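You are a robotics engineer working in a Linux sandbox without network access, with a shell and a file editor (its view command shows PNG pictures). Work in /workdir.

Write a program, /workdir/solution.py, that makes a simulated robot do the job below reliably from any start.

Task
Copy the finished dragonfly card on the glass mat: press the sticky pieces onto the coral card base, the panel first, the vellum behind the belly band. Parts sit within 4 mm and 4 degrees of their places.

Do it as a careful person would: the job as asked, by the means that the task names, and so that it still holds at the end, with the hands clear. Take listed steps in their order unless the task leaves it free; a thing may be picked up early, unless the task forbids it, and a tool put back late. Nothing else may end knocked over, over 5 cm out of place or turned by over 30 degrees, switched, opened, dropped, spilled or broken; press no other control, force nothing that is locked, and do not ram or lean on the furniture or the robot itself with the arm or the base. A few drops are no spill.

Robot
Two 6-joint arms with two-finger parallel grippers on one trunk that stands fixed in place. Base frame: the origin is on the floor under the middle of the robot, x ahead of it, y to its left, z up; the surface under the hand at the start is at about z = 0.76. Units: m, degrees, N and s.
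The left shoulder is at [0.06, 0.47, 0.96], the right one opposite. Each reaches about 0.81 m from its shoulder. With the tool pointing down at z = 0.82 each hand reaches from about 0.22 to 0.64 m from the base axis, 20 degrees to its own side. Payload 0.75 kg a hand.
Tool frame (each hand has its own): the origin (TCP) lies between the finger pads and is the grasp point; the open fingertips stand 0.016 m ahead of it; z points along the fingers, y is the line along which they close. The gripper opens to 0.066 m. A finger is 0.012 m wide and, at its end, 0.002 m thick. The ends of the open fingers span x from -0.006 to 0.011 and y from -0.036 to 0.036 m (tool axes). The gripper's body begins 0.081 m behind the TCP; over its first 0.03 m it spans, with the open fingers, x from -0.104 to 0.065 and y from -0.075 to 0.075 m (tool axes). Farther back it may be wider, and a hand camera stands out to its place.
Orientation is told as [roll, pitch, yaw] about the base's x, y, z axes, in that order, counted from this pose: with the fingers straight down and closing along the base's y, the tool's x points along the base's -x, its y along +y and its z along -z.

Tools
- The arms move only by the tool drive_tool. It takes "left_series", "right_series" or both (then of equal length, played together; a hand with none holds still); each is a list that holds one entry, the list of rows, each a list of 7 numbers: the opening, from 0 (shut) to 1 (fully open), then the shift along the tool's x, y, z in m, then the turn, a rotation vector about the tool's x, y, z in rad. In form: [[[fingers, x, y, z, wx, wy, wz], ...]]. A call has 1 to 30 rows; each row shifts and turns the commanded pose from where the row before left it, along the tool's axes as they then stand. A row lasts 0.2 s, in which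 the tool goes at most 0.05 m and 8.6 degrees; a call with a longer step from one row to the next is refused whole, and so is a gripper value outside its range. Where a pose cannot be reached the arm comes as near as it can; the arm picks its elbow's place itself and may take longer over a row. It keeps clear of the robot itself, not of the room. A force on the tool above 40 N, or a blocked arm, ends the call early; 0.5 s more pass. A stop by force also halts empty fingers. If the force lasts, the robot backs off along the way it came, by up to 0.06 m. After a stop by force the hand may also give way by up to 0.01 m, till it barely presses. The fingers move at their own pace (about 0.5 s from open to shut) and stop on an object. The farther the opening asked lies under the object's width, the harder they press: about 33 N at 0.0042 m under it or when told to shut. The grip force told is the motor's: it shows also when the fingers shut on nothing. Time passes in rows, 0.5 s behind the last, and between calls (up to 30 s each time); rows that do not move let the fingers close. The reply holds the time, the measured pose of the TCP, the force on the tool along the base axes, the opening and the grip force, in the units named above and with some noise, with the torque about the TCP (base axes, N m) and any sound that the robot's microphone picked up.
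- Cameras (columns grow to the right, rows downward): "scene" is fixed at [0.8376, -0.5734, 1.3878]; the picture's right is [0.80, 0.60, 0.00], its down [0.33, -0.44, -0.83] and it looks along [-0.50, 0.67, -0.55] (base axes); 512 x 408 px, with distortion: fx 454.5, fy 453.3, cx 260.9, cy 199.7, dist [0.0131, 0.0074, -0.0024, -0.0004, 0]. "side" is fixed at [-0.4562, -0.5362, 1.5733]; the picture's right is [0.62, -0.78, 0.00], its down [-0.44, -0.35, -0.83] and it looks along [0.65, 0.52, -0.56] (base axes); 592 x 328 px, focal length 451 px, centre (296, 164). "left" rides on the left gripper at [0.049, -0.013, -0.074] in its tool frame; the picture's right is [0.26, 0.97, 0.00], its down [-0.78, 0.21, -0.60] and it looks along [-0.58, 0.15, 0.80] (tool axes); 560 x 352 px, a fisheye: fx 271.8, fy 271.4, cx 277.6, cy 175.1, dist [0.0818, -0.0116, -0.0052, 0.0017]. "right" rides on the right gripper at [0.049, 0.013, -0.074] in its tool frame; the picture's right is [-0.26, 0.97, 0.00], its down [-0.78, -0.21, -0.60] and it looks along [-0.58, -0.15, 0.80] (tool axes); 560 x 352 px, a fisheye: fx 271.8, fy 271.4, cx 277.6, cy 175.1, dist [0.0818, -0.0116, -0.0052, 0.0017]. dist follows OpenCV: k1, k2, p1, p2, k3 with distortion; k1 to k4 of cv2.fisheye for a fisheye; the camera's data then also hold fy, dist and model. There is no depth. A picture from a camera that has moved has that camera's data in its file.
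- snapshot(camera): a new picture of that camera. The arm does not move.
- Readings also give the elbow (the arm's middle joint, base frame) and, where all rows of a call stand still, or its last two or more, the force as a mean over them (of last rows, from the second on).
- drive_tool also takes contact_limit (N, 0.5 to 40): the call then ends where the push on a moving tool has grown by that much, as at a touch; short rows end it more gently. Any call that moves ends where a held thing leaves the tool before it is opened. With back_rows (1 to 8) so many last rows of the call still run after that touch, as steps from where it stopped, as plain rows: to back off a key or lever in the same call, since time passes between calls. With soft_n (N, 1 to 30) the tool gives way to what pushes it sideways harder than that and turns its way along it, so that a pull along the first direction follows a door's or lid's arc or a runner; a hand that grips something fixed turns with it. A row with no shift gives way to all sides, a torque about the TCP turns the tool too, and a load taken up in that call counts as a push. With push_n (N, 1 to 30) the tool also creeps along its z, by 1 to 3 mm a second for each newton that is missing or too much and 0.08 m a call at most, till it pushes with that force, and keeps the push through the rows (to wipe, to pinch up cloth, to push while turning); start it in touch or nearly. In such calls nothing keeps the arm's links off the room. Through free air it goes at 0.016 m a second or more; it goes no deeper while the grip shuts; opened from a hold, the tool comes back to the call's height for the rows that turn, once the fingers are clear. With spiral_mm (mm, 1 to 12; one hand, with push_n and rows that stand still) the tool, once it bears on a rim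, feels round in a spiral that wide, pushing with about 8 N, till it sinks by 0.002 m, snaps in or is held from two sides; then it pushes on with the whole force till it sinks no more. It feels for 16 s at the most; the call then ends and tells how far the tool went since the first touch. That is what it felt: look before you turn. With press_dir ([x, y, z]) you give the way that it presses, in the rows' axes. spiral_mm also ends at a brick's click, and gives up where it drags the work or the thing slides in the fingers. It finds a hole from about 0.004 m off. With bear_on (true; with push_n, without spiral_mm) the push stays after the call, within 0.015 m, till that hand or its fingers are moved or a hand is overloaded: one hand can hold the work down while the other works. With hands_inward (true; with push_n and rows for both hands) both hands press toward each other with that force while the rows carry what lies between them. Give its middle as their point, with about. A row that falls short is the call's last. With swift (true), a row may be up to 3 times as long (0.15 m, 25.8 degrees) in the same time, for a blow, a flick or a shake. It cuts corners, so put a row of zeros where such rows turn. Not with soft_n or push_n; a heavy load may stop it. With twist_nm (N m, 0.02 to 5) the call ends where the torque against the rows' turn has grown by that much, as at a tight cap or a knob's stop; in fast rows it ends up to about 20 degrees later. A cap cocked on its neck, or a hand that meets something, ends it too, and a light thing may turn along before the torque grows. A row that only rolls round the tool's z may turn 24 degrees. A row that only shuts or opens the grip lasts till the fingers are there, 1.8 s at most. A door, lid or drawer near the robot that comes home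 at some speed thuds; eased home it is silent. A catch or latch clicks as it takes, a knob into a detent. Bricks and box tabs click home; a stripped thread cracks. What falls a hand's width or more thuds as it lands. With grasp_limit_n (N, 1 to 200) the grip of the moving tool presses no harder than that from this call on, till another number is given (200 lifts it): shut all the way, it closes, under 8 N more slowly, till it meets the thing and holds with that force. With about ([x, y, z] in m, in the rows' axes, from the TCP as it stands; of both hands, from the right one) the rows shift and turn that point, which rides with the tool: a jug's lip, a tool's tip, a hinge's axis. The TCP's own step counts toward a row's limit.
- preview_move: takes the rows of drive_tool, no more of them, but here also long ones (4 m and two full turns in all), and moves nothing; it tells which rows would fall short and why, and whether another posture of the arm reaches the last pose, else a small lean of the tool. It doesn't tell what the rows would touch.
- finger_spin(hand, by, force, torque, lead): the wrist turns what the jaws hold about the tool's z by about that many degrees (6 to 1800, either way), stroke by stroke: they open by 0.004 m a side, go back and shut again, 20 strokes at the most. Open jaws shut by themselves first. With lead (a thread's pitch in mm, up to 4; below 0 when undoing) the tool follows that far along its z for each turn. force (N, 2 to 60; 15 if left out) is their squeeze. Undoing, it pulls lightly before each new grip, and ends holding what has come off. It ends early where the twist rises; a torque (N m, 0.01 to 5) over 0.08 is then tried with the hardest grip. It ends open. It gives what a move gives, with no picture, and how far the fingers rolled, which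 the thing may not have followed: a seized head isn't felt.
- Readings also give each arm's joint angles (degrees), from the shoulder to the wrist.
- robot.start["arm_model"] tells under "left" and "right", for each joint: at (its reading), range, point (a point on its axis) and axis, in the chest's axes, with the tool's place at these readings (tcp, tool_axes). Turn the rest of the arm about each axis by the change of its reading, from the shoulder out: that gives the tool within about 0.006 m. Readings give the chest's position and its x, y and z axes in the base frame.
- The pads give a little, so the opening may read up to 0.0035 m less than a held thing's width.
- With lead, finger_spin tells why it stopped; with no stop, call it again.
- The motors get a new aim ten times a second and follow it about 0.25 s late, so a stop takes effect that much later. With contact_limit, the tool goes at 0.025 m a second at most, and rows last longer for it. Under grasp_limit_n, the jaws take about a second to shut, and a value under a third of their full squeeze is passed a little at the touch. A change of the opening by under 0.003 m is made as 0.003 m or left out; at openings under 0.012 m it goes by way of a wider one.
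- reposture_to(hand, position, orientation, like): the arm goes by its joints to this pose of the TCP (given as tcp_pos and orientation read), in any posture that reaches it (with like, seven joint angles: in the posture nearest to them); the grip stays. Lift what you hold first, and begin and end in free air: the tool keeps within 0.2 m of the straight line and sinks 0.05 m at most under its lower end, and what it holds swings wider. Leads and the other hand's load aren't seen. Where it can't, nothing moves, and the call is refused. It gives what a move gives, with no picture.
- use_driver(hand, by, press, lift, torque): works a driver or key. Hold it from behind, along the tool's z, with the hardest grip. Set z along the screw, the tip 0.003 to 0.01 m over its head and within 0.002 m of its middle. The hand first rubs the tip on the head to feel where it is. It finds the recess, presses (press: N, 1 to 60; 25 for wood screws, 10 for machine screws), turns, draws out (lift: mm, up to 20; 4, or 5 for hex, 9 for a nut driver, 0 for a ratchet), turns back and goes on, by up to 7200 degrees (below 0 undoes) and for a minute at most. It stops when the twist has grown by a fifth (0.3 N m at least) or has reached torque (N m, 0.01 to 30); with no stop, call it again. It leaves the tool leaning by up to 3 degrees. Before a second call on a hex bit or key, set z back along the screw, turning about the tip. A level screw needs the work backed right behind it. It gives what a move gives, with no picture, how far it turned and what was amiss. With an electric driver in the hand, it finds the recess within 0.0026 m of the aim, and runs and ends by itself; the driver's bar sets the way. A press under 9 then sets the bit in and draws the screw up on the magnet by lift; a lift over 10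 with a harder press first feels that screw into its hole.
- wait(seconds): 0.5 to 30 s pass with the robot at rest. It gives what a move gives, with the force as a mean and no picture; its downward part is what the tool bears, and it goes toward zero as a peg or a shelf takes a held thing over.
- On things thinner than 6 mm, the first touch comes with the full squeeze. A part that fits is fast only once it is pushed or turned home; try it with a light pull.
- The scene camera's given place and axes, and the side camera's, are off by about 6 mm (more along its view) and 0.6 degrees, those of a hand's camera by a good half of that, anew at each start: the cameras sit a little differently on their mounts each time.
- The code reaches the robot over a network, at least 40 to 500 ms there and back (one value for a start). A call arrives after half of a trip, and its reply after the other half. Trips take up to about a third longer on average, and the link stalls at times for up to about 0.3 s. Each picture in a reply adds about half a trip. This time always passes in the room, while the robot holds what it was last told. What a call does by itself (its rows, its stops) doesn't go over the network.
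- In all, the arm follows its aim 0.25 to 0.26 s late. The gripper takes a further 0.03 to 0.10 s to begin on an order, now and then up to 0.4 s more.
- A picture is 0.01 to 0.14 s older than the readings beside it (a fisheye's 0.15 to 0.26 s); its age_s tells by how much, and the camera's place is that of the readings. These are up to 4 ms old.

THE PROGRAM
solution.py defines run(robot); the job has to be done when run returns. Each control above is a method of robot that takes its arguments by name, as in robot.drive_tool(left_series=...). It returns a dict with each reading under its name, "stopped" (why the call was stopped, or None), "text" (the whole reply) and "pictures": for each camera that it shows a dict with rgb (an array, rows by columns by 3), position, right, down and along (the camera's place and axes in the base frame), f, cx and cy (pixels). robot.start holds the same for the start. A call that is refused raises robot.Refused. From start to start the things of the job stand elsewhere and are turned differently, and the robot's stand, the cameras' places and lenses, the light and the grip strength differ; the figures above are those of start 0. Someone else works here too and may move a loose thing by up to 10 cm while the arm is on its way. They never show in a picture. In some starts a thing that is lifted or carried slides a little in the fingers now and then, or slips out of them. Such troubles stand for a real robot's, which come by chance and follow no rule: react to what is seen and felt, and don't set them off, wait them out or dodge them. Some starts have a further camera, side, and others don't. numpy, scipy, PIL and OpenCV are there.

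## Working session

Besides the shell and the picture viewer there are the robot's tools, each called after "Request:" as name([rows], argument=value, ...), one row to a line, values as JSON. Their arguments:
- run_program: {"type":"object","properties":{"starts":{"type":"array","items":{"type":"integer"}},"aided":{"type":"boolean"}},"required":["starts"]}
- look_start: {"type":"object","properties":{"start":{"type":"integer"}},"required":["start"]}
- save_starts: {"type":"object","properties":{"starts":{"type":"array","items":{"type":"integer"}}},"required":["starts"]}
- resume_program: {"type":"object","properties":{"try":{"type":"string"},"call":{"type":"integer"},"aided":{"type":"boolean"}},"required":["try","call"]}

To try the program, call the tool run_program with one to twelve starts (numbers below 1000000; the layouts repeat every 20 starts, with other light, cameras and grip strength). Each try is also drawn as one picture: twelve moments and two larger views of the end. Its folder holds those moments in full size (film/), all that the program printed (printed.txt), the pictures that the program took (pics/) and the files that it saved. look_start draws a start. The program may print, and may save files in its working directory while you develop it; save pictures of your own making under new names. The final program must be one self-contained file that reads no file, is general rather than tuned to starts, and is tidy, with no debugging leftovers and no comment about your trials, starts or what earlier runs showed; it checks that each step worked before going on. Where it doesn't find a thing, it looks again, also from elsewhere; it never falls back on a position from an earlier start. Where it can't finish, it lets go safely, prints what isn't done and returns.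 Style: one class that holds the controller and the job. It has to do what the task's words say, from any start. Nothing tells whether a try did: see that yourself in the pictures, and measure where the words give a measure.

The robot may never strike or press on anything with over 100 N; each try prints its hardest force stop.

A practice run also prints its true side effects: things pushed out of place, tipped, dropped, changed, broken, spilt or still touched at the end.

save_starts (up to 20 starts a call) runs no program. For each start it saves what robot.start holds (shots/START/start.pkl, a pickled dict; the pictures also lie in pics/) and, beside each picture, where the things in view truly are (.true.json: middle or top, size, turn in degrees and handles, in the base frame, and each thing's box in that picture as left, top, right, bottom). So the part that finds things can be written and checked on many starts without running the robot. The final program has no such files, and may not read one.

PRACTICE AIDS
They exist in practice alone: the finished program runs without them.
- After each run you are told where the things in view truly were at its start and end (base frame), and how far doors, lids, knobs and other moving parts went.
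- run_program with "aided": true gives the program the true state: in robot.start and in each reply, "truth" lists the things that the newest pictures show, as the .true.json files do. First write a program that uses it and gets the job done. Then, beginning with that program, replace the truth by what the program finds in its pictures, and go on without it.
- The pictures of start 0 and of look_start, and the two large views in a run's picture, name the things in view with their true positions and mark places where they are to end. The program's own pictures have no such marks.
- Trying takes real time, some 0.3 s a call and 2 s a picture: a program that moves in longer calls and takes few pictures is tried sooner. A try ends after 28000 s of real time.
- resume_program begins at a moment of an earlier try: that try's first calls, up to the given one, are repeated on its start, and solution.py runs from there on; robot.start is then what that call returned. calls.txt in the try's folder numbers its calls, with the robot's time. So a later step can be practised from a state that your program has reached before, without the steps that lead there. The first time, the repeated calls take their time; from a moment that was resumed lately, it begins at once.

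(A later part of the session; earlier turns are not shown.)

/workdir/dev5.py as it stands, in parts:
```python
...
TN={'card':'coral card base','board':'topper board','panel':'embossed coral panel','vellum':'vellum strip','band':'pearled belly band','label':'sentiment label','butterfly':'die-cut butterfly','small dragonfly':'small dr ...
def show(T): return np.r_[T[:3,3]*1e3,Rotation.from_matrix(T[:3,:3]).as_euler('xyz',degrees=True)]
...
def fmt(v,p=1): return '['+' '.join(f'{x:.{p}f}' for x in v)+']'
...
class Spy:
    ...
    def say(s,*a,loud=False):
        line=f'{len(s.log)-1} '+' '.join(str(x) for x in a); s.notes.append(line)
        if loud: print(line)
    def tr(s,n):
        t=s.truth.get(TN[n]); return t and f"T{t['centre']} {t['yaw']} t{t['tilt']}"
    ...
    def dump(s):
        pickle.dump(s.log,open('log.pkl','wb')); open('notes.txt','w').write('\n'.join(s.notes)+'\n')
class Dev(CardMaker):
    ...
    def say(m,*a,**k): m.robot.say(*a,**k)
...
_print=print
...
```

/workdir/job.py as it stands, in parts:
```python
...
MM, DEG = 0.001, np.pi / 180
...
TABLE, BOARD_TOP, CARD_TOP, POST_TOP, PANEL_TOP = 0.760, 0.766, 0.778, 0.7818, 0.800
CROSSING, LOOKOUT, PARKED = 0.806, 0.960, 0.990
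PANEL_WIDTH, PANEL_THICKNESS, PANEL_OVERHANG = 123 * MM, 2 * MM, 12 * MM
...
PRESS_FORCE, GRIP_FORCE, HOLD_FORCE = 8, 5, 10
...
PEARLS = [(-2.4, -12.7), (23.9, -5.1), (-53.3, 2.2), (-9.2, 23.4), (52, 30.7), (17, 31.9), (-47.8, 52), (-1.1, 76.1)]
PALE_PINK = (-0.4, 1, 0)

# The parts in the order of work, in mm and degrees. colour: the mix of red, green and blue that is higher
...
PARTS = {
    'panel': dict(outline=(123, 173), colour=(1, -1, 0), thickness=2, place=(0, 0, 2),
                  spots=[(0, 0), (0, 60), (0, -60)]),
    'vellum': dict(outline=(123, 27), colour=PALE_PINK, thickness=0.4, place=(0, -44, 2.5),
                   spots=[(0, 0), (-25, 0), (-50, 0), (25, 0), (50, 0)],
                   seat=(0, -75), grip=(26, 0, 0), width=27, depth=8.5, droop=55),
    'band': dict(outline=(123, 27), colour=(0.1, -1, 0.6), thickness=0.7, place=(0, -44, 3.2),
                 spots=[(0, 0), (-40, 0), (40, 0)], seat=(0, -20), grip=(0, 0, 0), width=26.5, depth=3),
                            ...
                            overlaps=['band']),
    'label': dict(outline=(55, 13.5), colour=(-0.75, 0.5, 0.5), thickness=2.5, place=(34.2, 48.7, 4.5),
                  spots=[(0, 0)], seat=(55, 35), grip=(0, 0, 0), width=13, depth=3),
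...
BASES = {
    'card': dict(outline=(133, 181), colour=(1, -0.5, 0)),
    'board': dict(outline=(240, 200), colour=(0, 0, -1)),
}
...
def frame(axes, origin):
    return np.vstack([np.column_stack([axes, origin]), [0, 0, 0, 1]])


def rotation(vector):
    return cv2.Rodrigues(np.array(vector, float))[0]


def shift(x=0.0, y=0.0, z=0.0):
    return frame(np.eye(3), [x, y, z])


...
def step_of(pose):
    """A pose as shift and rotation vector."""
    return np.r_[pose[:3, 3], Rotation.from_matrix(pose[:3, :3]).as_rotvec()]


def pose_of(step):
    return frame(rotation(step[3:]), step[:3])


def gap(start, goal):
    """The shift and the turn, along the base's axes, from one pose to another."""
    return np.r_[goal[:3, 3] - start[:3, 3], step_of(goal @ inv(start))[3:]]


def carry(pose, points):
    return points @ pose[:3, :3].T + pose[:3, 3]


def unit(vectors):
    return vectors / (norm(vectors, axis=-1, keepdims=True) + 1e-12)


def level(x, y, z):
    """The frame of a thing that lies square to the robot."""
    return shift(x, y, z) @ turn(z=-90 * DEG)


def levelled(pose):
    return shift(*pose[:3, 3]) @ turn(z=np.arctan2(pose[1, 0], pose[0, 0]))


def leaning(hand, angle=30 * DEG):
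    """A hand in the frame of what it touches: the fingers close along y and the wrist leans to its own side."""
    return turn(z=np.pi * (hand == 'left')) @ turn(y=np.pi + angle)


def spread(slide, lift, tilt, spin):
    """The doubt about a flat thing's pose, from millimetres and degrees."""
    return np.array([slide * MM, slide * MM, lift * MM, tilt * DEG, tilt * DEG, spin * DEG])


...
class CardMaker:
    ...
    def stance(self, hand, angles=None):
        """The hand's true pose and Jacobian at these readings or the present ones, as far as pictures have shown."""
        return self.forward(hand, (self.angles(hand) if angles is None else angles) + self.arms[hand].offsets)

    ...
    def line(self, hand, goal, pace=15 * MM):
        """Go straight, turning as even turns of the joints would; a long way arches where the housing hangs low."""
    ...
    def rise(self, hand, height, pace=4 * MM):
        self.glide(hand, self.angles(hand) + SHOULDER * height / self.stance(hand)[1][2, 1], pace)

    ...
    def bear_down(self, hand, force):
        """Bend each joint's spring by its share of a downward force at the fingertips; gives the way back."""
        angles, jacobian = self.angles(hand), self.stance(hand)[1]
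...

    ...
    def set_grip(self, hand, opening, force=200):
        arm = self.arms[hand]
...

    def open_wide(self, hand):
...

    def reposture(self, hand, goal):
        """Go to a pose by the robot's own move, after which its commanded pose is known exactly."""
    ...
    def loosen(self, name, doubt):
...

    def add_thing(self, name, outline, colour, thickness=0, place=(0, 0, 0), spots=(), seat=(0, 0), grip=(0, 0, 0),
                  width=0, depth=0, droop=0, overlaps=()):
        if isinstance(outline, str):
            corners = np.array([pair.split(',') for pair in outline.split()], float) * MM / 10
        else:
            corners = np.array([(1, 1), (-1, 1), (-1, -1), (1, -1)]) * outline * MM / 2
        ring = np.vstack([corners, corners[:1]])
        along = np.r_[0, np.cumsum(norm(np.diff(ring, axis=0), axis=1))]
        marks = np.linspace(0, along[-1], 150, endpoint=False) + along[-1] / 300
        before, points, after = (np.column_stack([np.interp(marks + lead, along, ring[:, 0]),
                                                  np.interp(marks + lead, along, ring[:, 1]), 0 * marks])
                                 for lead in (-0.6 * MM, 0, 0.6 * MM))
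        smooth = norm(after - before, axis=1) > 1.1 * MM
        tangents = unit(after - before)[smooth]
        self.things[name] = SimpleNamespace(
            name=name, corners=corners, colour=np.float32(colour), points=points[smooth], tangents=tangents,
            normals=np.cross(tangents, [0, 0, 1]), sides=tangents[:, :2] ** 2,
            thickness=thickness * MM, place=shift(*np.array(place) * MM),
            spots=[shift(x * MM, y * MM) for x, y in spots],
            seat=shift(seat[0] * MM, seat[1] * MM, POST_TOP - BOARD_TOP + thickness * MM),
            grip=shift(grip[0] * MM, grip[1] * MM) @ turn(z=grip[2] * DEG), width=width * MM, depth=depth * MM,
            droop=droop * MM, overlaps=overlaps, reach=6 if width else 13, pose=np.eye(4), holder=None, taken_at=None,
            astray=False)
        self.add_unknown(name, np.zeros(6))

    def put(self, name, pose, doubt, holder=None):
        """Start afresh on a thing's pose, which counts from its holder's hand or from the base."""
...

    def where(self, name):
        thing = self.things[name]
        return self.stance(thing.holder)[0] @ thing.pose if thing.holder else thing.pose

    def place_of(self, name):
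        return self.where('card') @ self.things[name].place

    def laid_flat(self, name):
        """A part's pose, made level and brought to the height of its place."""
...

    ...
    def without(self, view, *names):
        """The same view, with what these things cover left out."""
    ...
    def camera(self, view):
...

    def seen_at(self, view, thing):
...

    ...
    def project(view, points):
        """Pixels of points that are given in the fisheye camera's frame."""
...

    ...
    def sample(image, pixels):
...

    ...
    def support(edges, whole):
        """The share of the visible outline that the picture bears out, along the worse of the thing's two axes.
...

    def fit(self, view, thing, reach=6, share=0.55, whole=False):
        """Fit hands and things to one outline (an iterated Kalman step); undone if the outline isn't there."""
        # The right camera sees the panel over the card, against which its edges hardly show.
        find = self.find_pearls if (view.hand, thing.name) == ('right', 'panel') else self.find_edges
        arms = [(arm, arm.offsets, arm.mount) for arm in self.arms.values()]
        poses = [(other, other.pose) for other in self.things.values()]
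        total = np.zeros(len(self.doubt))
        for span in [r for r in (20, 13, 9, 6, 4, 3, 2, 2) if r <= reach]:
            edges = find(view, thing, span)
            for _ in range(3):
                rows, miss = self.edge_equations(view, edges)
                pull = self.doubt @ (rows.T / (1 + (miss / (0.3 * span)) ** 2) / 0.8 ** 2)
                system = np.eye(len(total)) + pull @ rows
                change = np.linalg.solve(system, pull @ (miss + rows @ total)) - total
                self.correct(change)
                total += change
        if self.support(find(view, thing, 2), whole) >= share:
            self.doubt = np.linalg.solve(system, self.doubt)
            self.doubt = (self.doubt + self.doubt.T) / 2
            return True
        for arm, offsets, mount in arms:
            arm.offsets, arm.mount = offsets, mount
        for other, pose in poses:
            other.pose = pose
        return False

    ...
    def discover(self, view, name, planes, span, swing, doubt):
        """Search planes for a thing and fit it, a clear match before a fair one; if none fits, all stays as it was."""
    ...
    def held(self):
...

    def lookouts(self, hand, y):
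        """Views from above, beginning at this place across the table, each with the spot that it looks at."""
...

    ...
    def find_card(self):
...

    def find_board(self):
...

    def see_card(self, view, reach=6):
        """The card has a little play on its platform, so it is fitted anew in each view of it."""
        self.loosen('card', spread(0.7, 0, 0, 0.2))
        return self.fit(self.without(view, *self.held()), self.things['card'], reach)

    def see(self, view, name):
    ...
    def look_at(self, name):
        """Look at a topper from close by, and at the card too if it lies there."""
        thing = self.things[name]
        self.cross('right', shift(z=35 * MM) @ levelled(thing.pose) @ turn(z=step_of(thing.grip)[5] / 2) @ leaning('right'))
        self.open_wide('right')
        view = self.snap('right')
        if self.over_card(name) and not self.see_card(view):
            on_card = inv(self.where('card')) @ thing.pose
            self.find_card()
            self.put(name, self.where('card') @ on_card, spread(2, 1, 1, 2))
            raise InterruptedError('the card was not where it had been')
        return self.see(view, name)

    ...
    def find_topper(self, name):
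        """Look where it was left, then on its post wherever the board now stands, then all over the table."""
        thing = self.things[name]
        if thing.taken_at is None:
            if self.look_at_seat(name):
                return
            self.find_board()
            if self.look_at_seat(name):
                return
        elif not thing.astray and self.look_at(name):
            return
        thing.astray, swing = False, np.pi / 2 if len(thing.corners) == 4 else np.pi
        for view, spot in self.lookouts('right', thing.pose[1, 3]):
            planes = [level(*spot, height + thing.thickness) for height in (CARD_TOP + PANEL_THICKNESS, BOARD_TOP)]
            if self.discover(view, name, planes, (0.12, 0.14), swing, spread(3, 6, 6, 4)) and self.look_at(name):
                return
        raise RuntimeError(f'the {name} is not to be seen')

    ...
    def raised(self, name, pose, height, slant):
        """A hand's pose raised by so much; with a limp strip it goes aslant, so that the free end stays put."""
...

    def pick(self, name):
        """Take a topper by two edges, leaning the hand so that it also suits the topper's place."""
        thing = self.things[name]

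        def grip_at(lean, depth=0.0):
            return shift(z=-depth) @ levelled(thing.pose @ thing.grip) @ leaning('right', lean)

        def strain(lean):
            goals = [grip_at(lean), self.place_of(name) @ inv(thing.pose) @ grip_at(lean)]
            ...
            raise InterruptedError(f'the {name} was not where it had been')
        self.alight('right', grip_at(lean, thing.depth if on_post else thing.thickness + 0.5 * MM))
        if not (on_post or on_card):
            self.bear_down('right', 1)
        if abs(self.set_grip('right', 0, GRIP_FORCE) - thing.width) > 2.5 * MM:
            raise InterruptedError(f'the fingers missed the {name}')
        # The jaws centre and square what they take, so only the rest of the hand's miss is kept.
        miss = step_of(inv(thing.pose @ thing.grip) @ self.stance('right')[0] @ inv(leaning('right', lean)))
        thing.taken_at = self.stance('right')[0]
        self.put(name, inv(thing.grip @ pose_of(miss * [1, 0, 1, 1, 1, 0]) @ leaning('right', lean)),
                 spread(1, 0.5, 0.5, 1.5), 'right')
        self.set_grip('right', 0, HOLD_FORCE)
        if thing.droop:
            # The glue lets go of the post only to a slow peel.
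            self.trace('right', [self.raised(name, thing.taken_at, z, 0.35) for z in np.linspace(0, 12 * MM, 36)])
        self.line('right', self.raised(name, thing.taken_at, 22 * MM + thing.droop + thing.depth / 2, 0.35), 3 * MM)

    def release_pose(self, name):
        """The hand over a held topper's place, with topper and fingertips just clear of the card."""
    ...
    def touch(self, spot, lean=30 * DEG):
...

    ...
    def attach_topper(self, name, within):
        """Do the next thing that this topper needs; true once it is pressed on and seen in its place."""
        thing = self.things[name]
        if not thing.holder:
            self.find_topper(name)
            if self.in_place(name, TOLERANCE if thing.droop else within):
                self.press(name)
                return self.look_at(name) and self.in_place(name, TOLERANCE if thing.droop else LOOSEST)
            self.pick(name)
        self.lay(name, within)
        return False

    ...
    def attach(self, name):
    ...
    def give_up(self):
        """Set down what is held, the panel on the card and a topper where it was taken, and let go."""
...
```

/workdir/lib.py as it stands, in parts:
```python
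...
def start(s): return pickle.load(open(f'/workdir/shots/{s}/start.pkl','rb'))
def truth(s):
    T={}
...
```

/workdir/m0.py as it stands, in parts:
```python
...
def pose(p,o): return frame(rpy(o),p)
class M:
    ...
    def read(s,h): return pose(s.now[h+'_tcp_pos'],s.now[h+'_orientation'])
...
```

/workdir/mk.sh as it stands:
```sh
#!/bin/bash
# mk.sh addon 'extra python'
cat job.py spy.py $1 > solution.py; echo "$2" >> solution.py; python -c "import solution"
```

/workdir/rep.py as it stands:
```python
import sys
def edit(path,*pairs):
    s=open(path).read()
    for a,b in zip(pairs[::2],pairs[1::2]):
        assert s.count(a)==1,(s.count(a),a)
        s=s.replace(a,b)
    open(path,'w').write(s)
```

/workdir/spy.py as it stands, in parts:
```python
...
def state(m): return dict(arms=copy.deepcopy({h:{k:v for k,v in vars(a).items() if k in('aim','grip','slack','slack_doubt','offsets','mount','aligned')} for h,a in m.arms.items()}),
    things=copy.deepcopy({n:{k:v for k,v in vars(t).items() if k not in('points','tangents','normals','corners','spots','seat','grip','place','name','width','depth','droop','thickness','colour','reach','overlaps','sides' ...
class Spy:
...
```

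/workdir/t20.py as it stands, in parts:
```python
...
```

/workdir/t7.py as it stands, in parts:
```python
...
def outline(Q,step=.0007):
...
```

```bash
cd /workdir && python - <<'E'
from rep import edit
edit('job.py',
'''    def fit(self, view, thing, reach=6, share=0.55, whole=False):''',
'''    def shows_lattice(self, view, thing):
        """The band is told from a plain strip of its size by the holes inside its outline."""
        pixels = self.project(view, carry(inv(self.camera(view)) @ self.seen_at(view, thing), thing.points * [0.8, 0.5, 0]))
        shades = self.sample(view.even @ thing.colour, pixels[None])[self.sample(view.clear, pixels[None]) > 0.99]
        return len(shades) > 10 and np.median(np.abs(shades[2:] - shades[:-2])) > 4

    def fit(self, view, thing, reach=6, share=0.55, whole=False):''',
'''        if self.support(find(view, thing, 2), whole) >= share:
''','''        if self.support(find(view, thing, 2), whole) >= share and (thing.name != 'band' or self.shows_lattice(view, thing)):
''',
'''        self.loosen('card', spread(0.7, 0, 0, 0.2))
        return self.fit(self.without(view, *self.held()), self.things['card'], reach)
''','''        view = self.without(view, *self.held())
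        self.loosen('card', spread(0.7, 0, 0, 0.2))
        if self.fit(view, self.things['card'], reach):
            return True
        self.loosen('card', spread(4, 0, 0, 1))
        return self.fit(view, self.things['card'], 20, 0.8, whole=True)
''',
'''PALE_PINK = (-0.4, 1, 0)
''','''PALE_PINK = [(-0.4, 1, 0), (1, -0.7, 0)]
''',
"colour=(1, -1, 0), thickness=2,","colours=[(1, -1, 0)], thickness=2,",
"colour=(0.1, -1, 0.6)","colours=[(0.1, -1, 0.6)]",
"colour=(-0.75, 0.5, 0.5)","colours=[(-0.75, 0.5, 0.5), (0.3, 0.4, 0.3)]",
"colour=(1, -0.5, 0))","colours=[(1, -0.5, 0)])",
"colour=(0, 0, -1))","colours=[(0, 0, -1)])",
"def add_thing(self, name, outline, colour, ","def add_thing(self, name, outline, colours, ",
"corners=corners, colour=np.float32(colour), points","corners=corners, colours=np.float32(colours), colour=np.float32(colours[0]),\n            points",
'''        for view, spot in self.lookouts('right', thing.pose[1, 3]):
            planes = [level(*spot, height + thing.thickness) for height in (CARD_TOP + PANEL_THICKNESS, BOARD_TOP)]
            if self.discover(view, name, planes, (0.12, 0.14), swing, spread(3, 6, 6, 4)) and self.look_at(name):
                return
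''','''        self.open_wide('right')
        for view, spot in self.lookouts('right', thing.pose[1, 3]):
            planes = [level(*spot, height + thing.thickness) for height in (CARD_TOP + PANEL_THICKNESS, BOARD_TOP)]
            for thing.colour in thing.colours:
                if self.discover(view, name, planes, (0.12, 0.14), swing, spread(3, 6, 6, 4)) and self.look_at(name):
                    return
''',
'''        thing.taken_at = self.stance('right')[0]
        self.put(name, inv(thing.grip''','''        thing.taken_at, thing.colour = self.stance('right')[0], thing.colours[0]
        self.put(name, inv(thing.grip''',
)
s=open('job.py').read().replace('colour=PALE_PINK','colours=PALE_PINK'); open('job.py','w').write(s)
edit('spy.py',"'colour','reach'","'colour','colours','reach'")
E
grep -n "colour" job.py | head -40; awk '/INJECT band/{f=1} f' runs/055_start26/notes.txt | grep -v "FAIL 0.[0-3]" | cut -c1-175 | head -24;  python t20.py 055_start21 205 215 band
```

```text
57:# The parts in the order of work, in mm and degrees. colour: the mix of red, green and blue that is higher
61:    'panel': dict(outline=(123, 173), colours=[(1, -1, 0)], thickness=2, place=(0, 0, 2),
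63:    'vellum': dict(outline=(123, 27), colours=PALE_PINK, thickness=0.4, place=(0, -44, 2.5),
66:    'band': dict(outline=(123, 27), colours=[(0.1, -1, 0.6)], thickness=0.7, place=(0, -44, 3.2),
68:    'large dragonfly': dict(outline=LARGE_DRAGONFLY, colours=PALE_PINK, thickness=4, place=(-28.5, -28.2, 6.8),
71:    'label': dict(outline=(55, 13.5), colours=[(-0.75, 0.5, 0.5), (0.3, 0.4, 0.3)], thickness=2.5, place=(34.2, 48.7, 4.5),
73:    'small dragonfly': dict(outline=SMALL_DRAGONFLY, colours=PALE_PINK, thickness=4, place=(32, 11.9, 6),
75:    'butterfly': dict(outline=BUTTERFLY, colours=PALE_PINK, thickness=4, place=(-30.6, 57.1, 6),
79:    'card': dict(outline=(133, 181), colours=[(1, -0.5, 0)]),
80:    'board': dict(outline=(240, 200), colours=[(0, 0, -1)]),
414:    def add_thing(self, name, outline, colours, thickness=0, place=(0, 0, 0), spots=(), seat=(0, 0), grip=(0, 0, 0),
429:            name=name, corners=corners, colours=np.float32(colours), colour=np.float32(colours[0]),
525:        """Across each point of the outline, the steepest fall in the thing's colour within reach."""
534:        image = view.even @ thing.colour
604:        shades = self.sample(view.even @ thing.colour, pixels[None])[self.sample(view.clear, pixels[None]) > 0.99]
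642:        image = np.minimum(view.even @ [1, -0.85, 0], 0) if thing.name == 'card' else view.even @ thing.colour
686:        fingers = SimpleNamespace(name='fingers', colour=np.float32([-1, 0, 0]), points=np.vstack(points),
788:            for thing.colour in thing.colours:
940:        thing.taken_at, thing.colour = self.stance('right')[0], thing.colours[0]
219 INJECT band 0.83 [339.2 54.6 803.4 0.1 -0.6 -89.9]
220   grip r 32.5 -> 0.0323 0.1
221   grip r 0.0 -> 0.0 13.9
221 FELL band 0.83 T[0.342, 0.052, 0.781] -90.0 t0
221 PRINT Working on the band: injected.
221 RECOVER
222   grip r 8.0 -> 0.0079 0.0
223 find_topper band t=449
225   fit r band FAIL 0.49 [453.6 101.5 780.1 0.3 -0.7 -90.9] d [-1.3 0.6 -0.6 0.3 -0.8 -0.9] T[0.342, 0.052, 0.781] -90.0 t0
225   fit r band FAIL 0.49 [455.1 102.8 774.1 -1.6 4.4 -89.7] d [2.9 -0.6 7.4 -1.6 4.4 0.4] T[0.342, 0.052, 0.781] -90.0 t0
225   fit r band FAIL 0.54 [511.7 94.1 789.2 17.8 -10.3 -93.1] d [1.9 -5.7 8.5 17.4 -10.7 -1.5] T[0.342, 0.052, 0.781] -90.0 t0
225   fit r band FAIL 0.54 [513.0 94.2 785.0 19.9 -9.4 -92.5] d [3.1 -9.9 18.3 19.6 -9.7 -0.9] T[0.342, 0.052, 0.781] -90.0 t0
225   fit r band FAIL 0.50 [411.1 158.5 762.1 -0.7 -1.2 179.6] d [-0.1 -2.4 -4.6 -0.7 -1.2 -0.4] T[0.342, 0.052, 0.781] -90.0 t0
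227   fit r band ok 1.00 [340.3 54.4 784.1 -2.5 -0.5 -89.6] d [0.3 0.6 3.4 -2.5 -0.5 0.4] T[0.342, 0.052, 0.781] -90.0 t0
229   grip r 66.0 -> 0.0657 0.1
230   fit r card ok 0.77 [381.9 101.4 777.9 0.0 0.0 -90.0] d [0.4 0.1 -0.0 0.0 0.0 0.0] T[0.385, 0.099, 0.777] -90.0 t0
230   fit r band ok 1.00 [338.6 54.4 781.1 -0.2 -0.7 -89.5] d [0.4 -1.7 -3.4 2.3 -0.2 0.0] T[0.342, 0.052, 0.781] -90.0 t0
230  in_place band False [46.7 0.5 0.0 -0.2 -0.7 0.4]
230 pick band t=461
231   grip r 36.5 -> 0.037 0.1
233   fit r band ok 1.00 [338.5 54.3 781.1 1.0 -0.6 -89.5] d [0.1 -0.0 0.0 1.2 0.1 0.0] T[0.342, 0.052, 0.781] -90.0 t0
241   alight 8 [0.2 0.8 0.2 0.1 -0.3 0.4]
242   grip r 0.0 -> 0.0267 6.5
243   grip r 0.0 -> 0.0267 8.4
205 drive 24 [338.8 72.7 802.1] 0.0263 9.4 ([0.342, 0.069, 0.806], -90.0, 0, [0.805, 0.807])
206 drive 1 [339.6 71.9 801.7] 0.032 0.1 ([0.343, 0.069, 0.781], -90.0, 0, [0.781, 0.782])
207 drive 1 [339.7 71.8 801.6] 0.0 3.6 ([0.343, 0.069, 0.781], -90.0, 0, [0.781, 0.782])
208 drive 1 [339.1 72.4 801.9] 0.0079 0.0 ([0.343, 0.069, 0.781], -90.0, 0, [0.781, 0.782])
209 drive 10 [341.9 78.4 829.4] 0.0079 0.0 ([0.343, 0.069, 0.781], -90.0, 0, [0.781, 0.782])
210 drive 12 [389.4 43.0 960.7] 0.0079 0.1 ([0.343, 0.069, 0.781], -90.0, 0, [0.781, 0.782])
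211 snaps ([0.343, 0.069, 0.781], -90.0, 0, [0.781, 0.782])
212 drive 13 [308.1 106.2 813.8] 0.0079 0.1 ([0.343, 0.069, 0.781], -90.0, 0, [0.781, 0.782])
213 drive 1 [309.0 106.0 813.7] 0.0655 0.1 ([0.343, 0.069, 0.781], -90.0, 0, [0.781, 0.782])
214 snaps ([0.343, 0.069, 0.781], -90.0, 0, [0.781, 0.782])
215 drive 1 [308.7 105.3 813.7] 0.0367 0.0 ([0.343, 0.069, 0.781], -90.0, 0, [0.781, 0.782])
```

```bash
cd /workdir && python - <<'E'
from rep import edit
edit('job.py',
'''        thing = self.things[name]

        def grip_at(lean, depth=0.0):
            return shift(z=-depth) @ levelled(thing.pose @ thing.grip) @ leaning('right', lean)
''','''        thing = self.things[name]

        def grip_at(lean, depth=0.0):
            grip = thing.pose @ thing.grip
            half_level = grip @ pose_of(step_of(inv(grip) @ levelled(grip)) / 2)
            return shift(z=-depth) @ half_level @ leaning('right', lean)
''',
'''    def pick(self, name):''','''    def flatten(self, name):
        """Draw a topper away from what it leans on, so that it falls flat."""
        thing = self.things[name]
        thing.astray = True
        self.set_grip('right', 0, GRIP_FORCE)
        self.touch(level(*thing.pose[:3, 3]))
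        self.bear_down('right', 1)
        downhill = 25 * MM * unit(thing.pose[:2, 2])
        self.line('right', shift(*downhill, -8 * MM) @ self.stance('right')[0], 2 * MM)

    def pick(self, name):''',
'''            self.pick(name)
''','''            if abs((thing.pose @ thing.grip)[2, 1]) > np.sin(20 * DEG):
                self.flatten(name)
                return False
            self.pick(name)
''')
E
cat > drop2.py <<'E'


class Done(Exception): pass
class Drop(Dev):
    def slip(m,name,h,f):
        m.say('INJECT',name,'%.2f'%f,fmt(show(m.where(name))))
        m.set_grip(h,m.things[name].width+6*MM,HOLD_FORCE); m.set_grip(h,0,HOLD_FORCE)
        m.say('FELL',name,'%.2f'%f,m.robot.tr(name))
        t=m.robot.truth[TN[name]]; m.fell=f"{name[:5]} z{t['centre'][2]} t{t['tilt']} @{len(m.robot.log)-1}"; m.errs=0
        raise InterruptedError('injected')
    def hover(m,name,height,slant,pace):
        t=m.robot.truth[TN[name]]; good=t['centre'][2]>.785 and norm(np.subtract(t['centre'],m.where(name)[:3,3]))<.008
        if m.fell: m.res.append(m.fell+(' OK' if good else ' BADHOLD')+'*'*m.errs); m.fell=None
        goal=m.raised(name,m.release_pose(name),height,slant); start=m.stance('right')[0]; g=gap(start,goal)
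        room=(m.where('card')[1,3]-.085-m.where(name)[1,3])
        if m.left and room>.02:
            m.left-=1; f=m.rng.uniform(.005,room*(.7 if m.left else 1))/g[1]; g=g*f
            m.line('right',frame(rotation(g[3:])@start[:3,:3],start[:3,3]+g[:3]),pace); m.slip(name,'right',f)
        m.line('right',goal,pace); m.line('right',shift(z=-15*MM)@goal,pace)
        m.put(name,m.laid_flat(name),spread(1.5,.3,.5,1.5)); m.set_grip('right',m.things[name].width+8*MM,HOLD_FORCE); m.rise('right',15*MM)
        raise Done
    def recover(m): m.errs+=1; super().recover()
    def flatten(m,name): m.say('flatten',name); m.fell=(m.fell or '')+' F'; super().flatten(name)
    def work(m):
        m.reposture('left', level(0.38, 0.3, PARKED) @ leaning('left')); m.reposture('right', level(0.39, -0.03, LOOKOUT) @ leaning('right'))
        m.find_card(); m.find_board()
        for name in m.names:
            m.left=2; m.fell=None; m.errs=-1
            try: m.attach(name)
            except Done: pass
            except RuntimeError as e:
                m.res.append(f'{m.fell} FAILED {str(e)[-14:]}'); m.give_up()
TRIES=6
def run(robot):
    global print
    spy=Spy(robot); m=Drop(spy); spy.m=m; m.res=[]
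    m.rng=np.random.default_rng(int(abs(robot.start['right_tcp_pos'][0]*1e4*7+robot.start['left_tcp_pos'][1]*1e4)))
    m.names=['band']+list(m.rng.permutation(['large dragonfly','label','small dragonfly','butterfly']))
    def print(*a): spy.notes.append(f'{len(spy.log)-1} PRINT '+' '.join(map(str,a)))
    try: m.work()
    except TimeoutError: _print('CUT OFF BY MY TIME GUARD',m.fell)
    finally: spy.dump(); _print(len(spy.log),'calls',' | '.join(m.res))
E
./mk.sh drop2.py "LIMIT=28*60"
```

```text
(no output)
```

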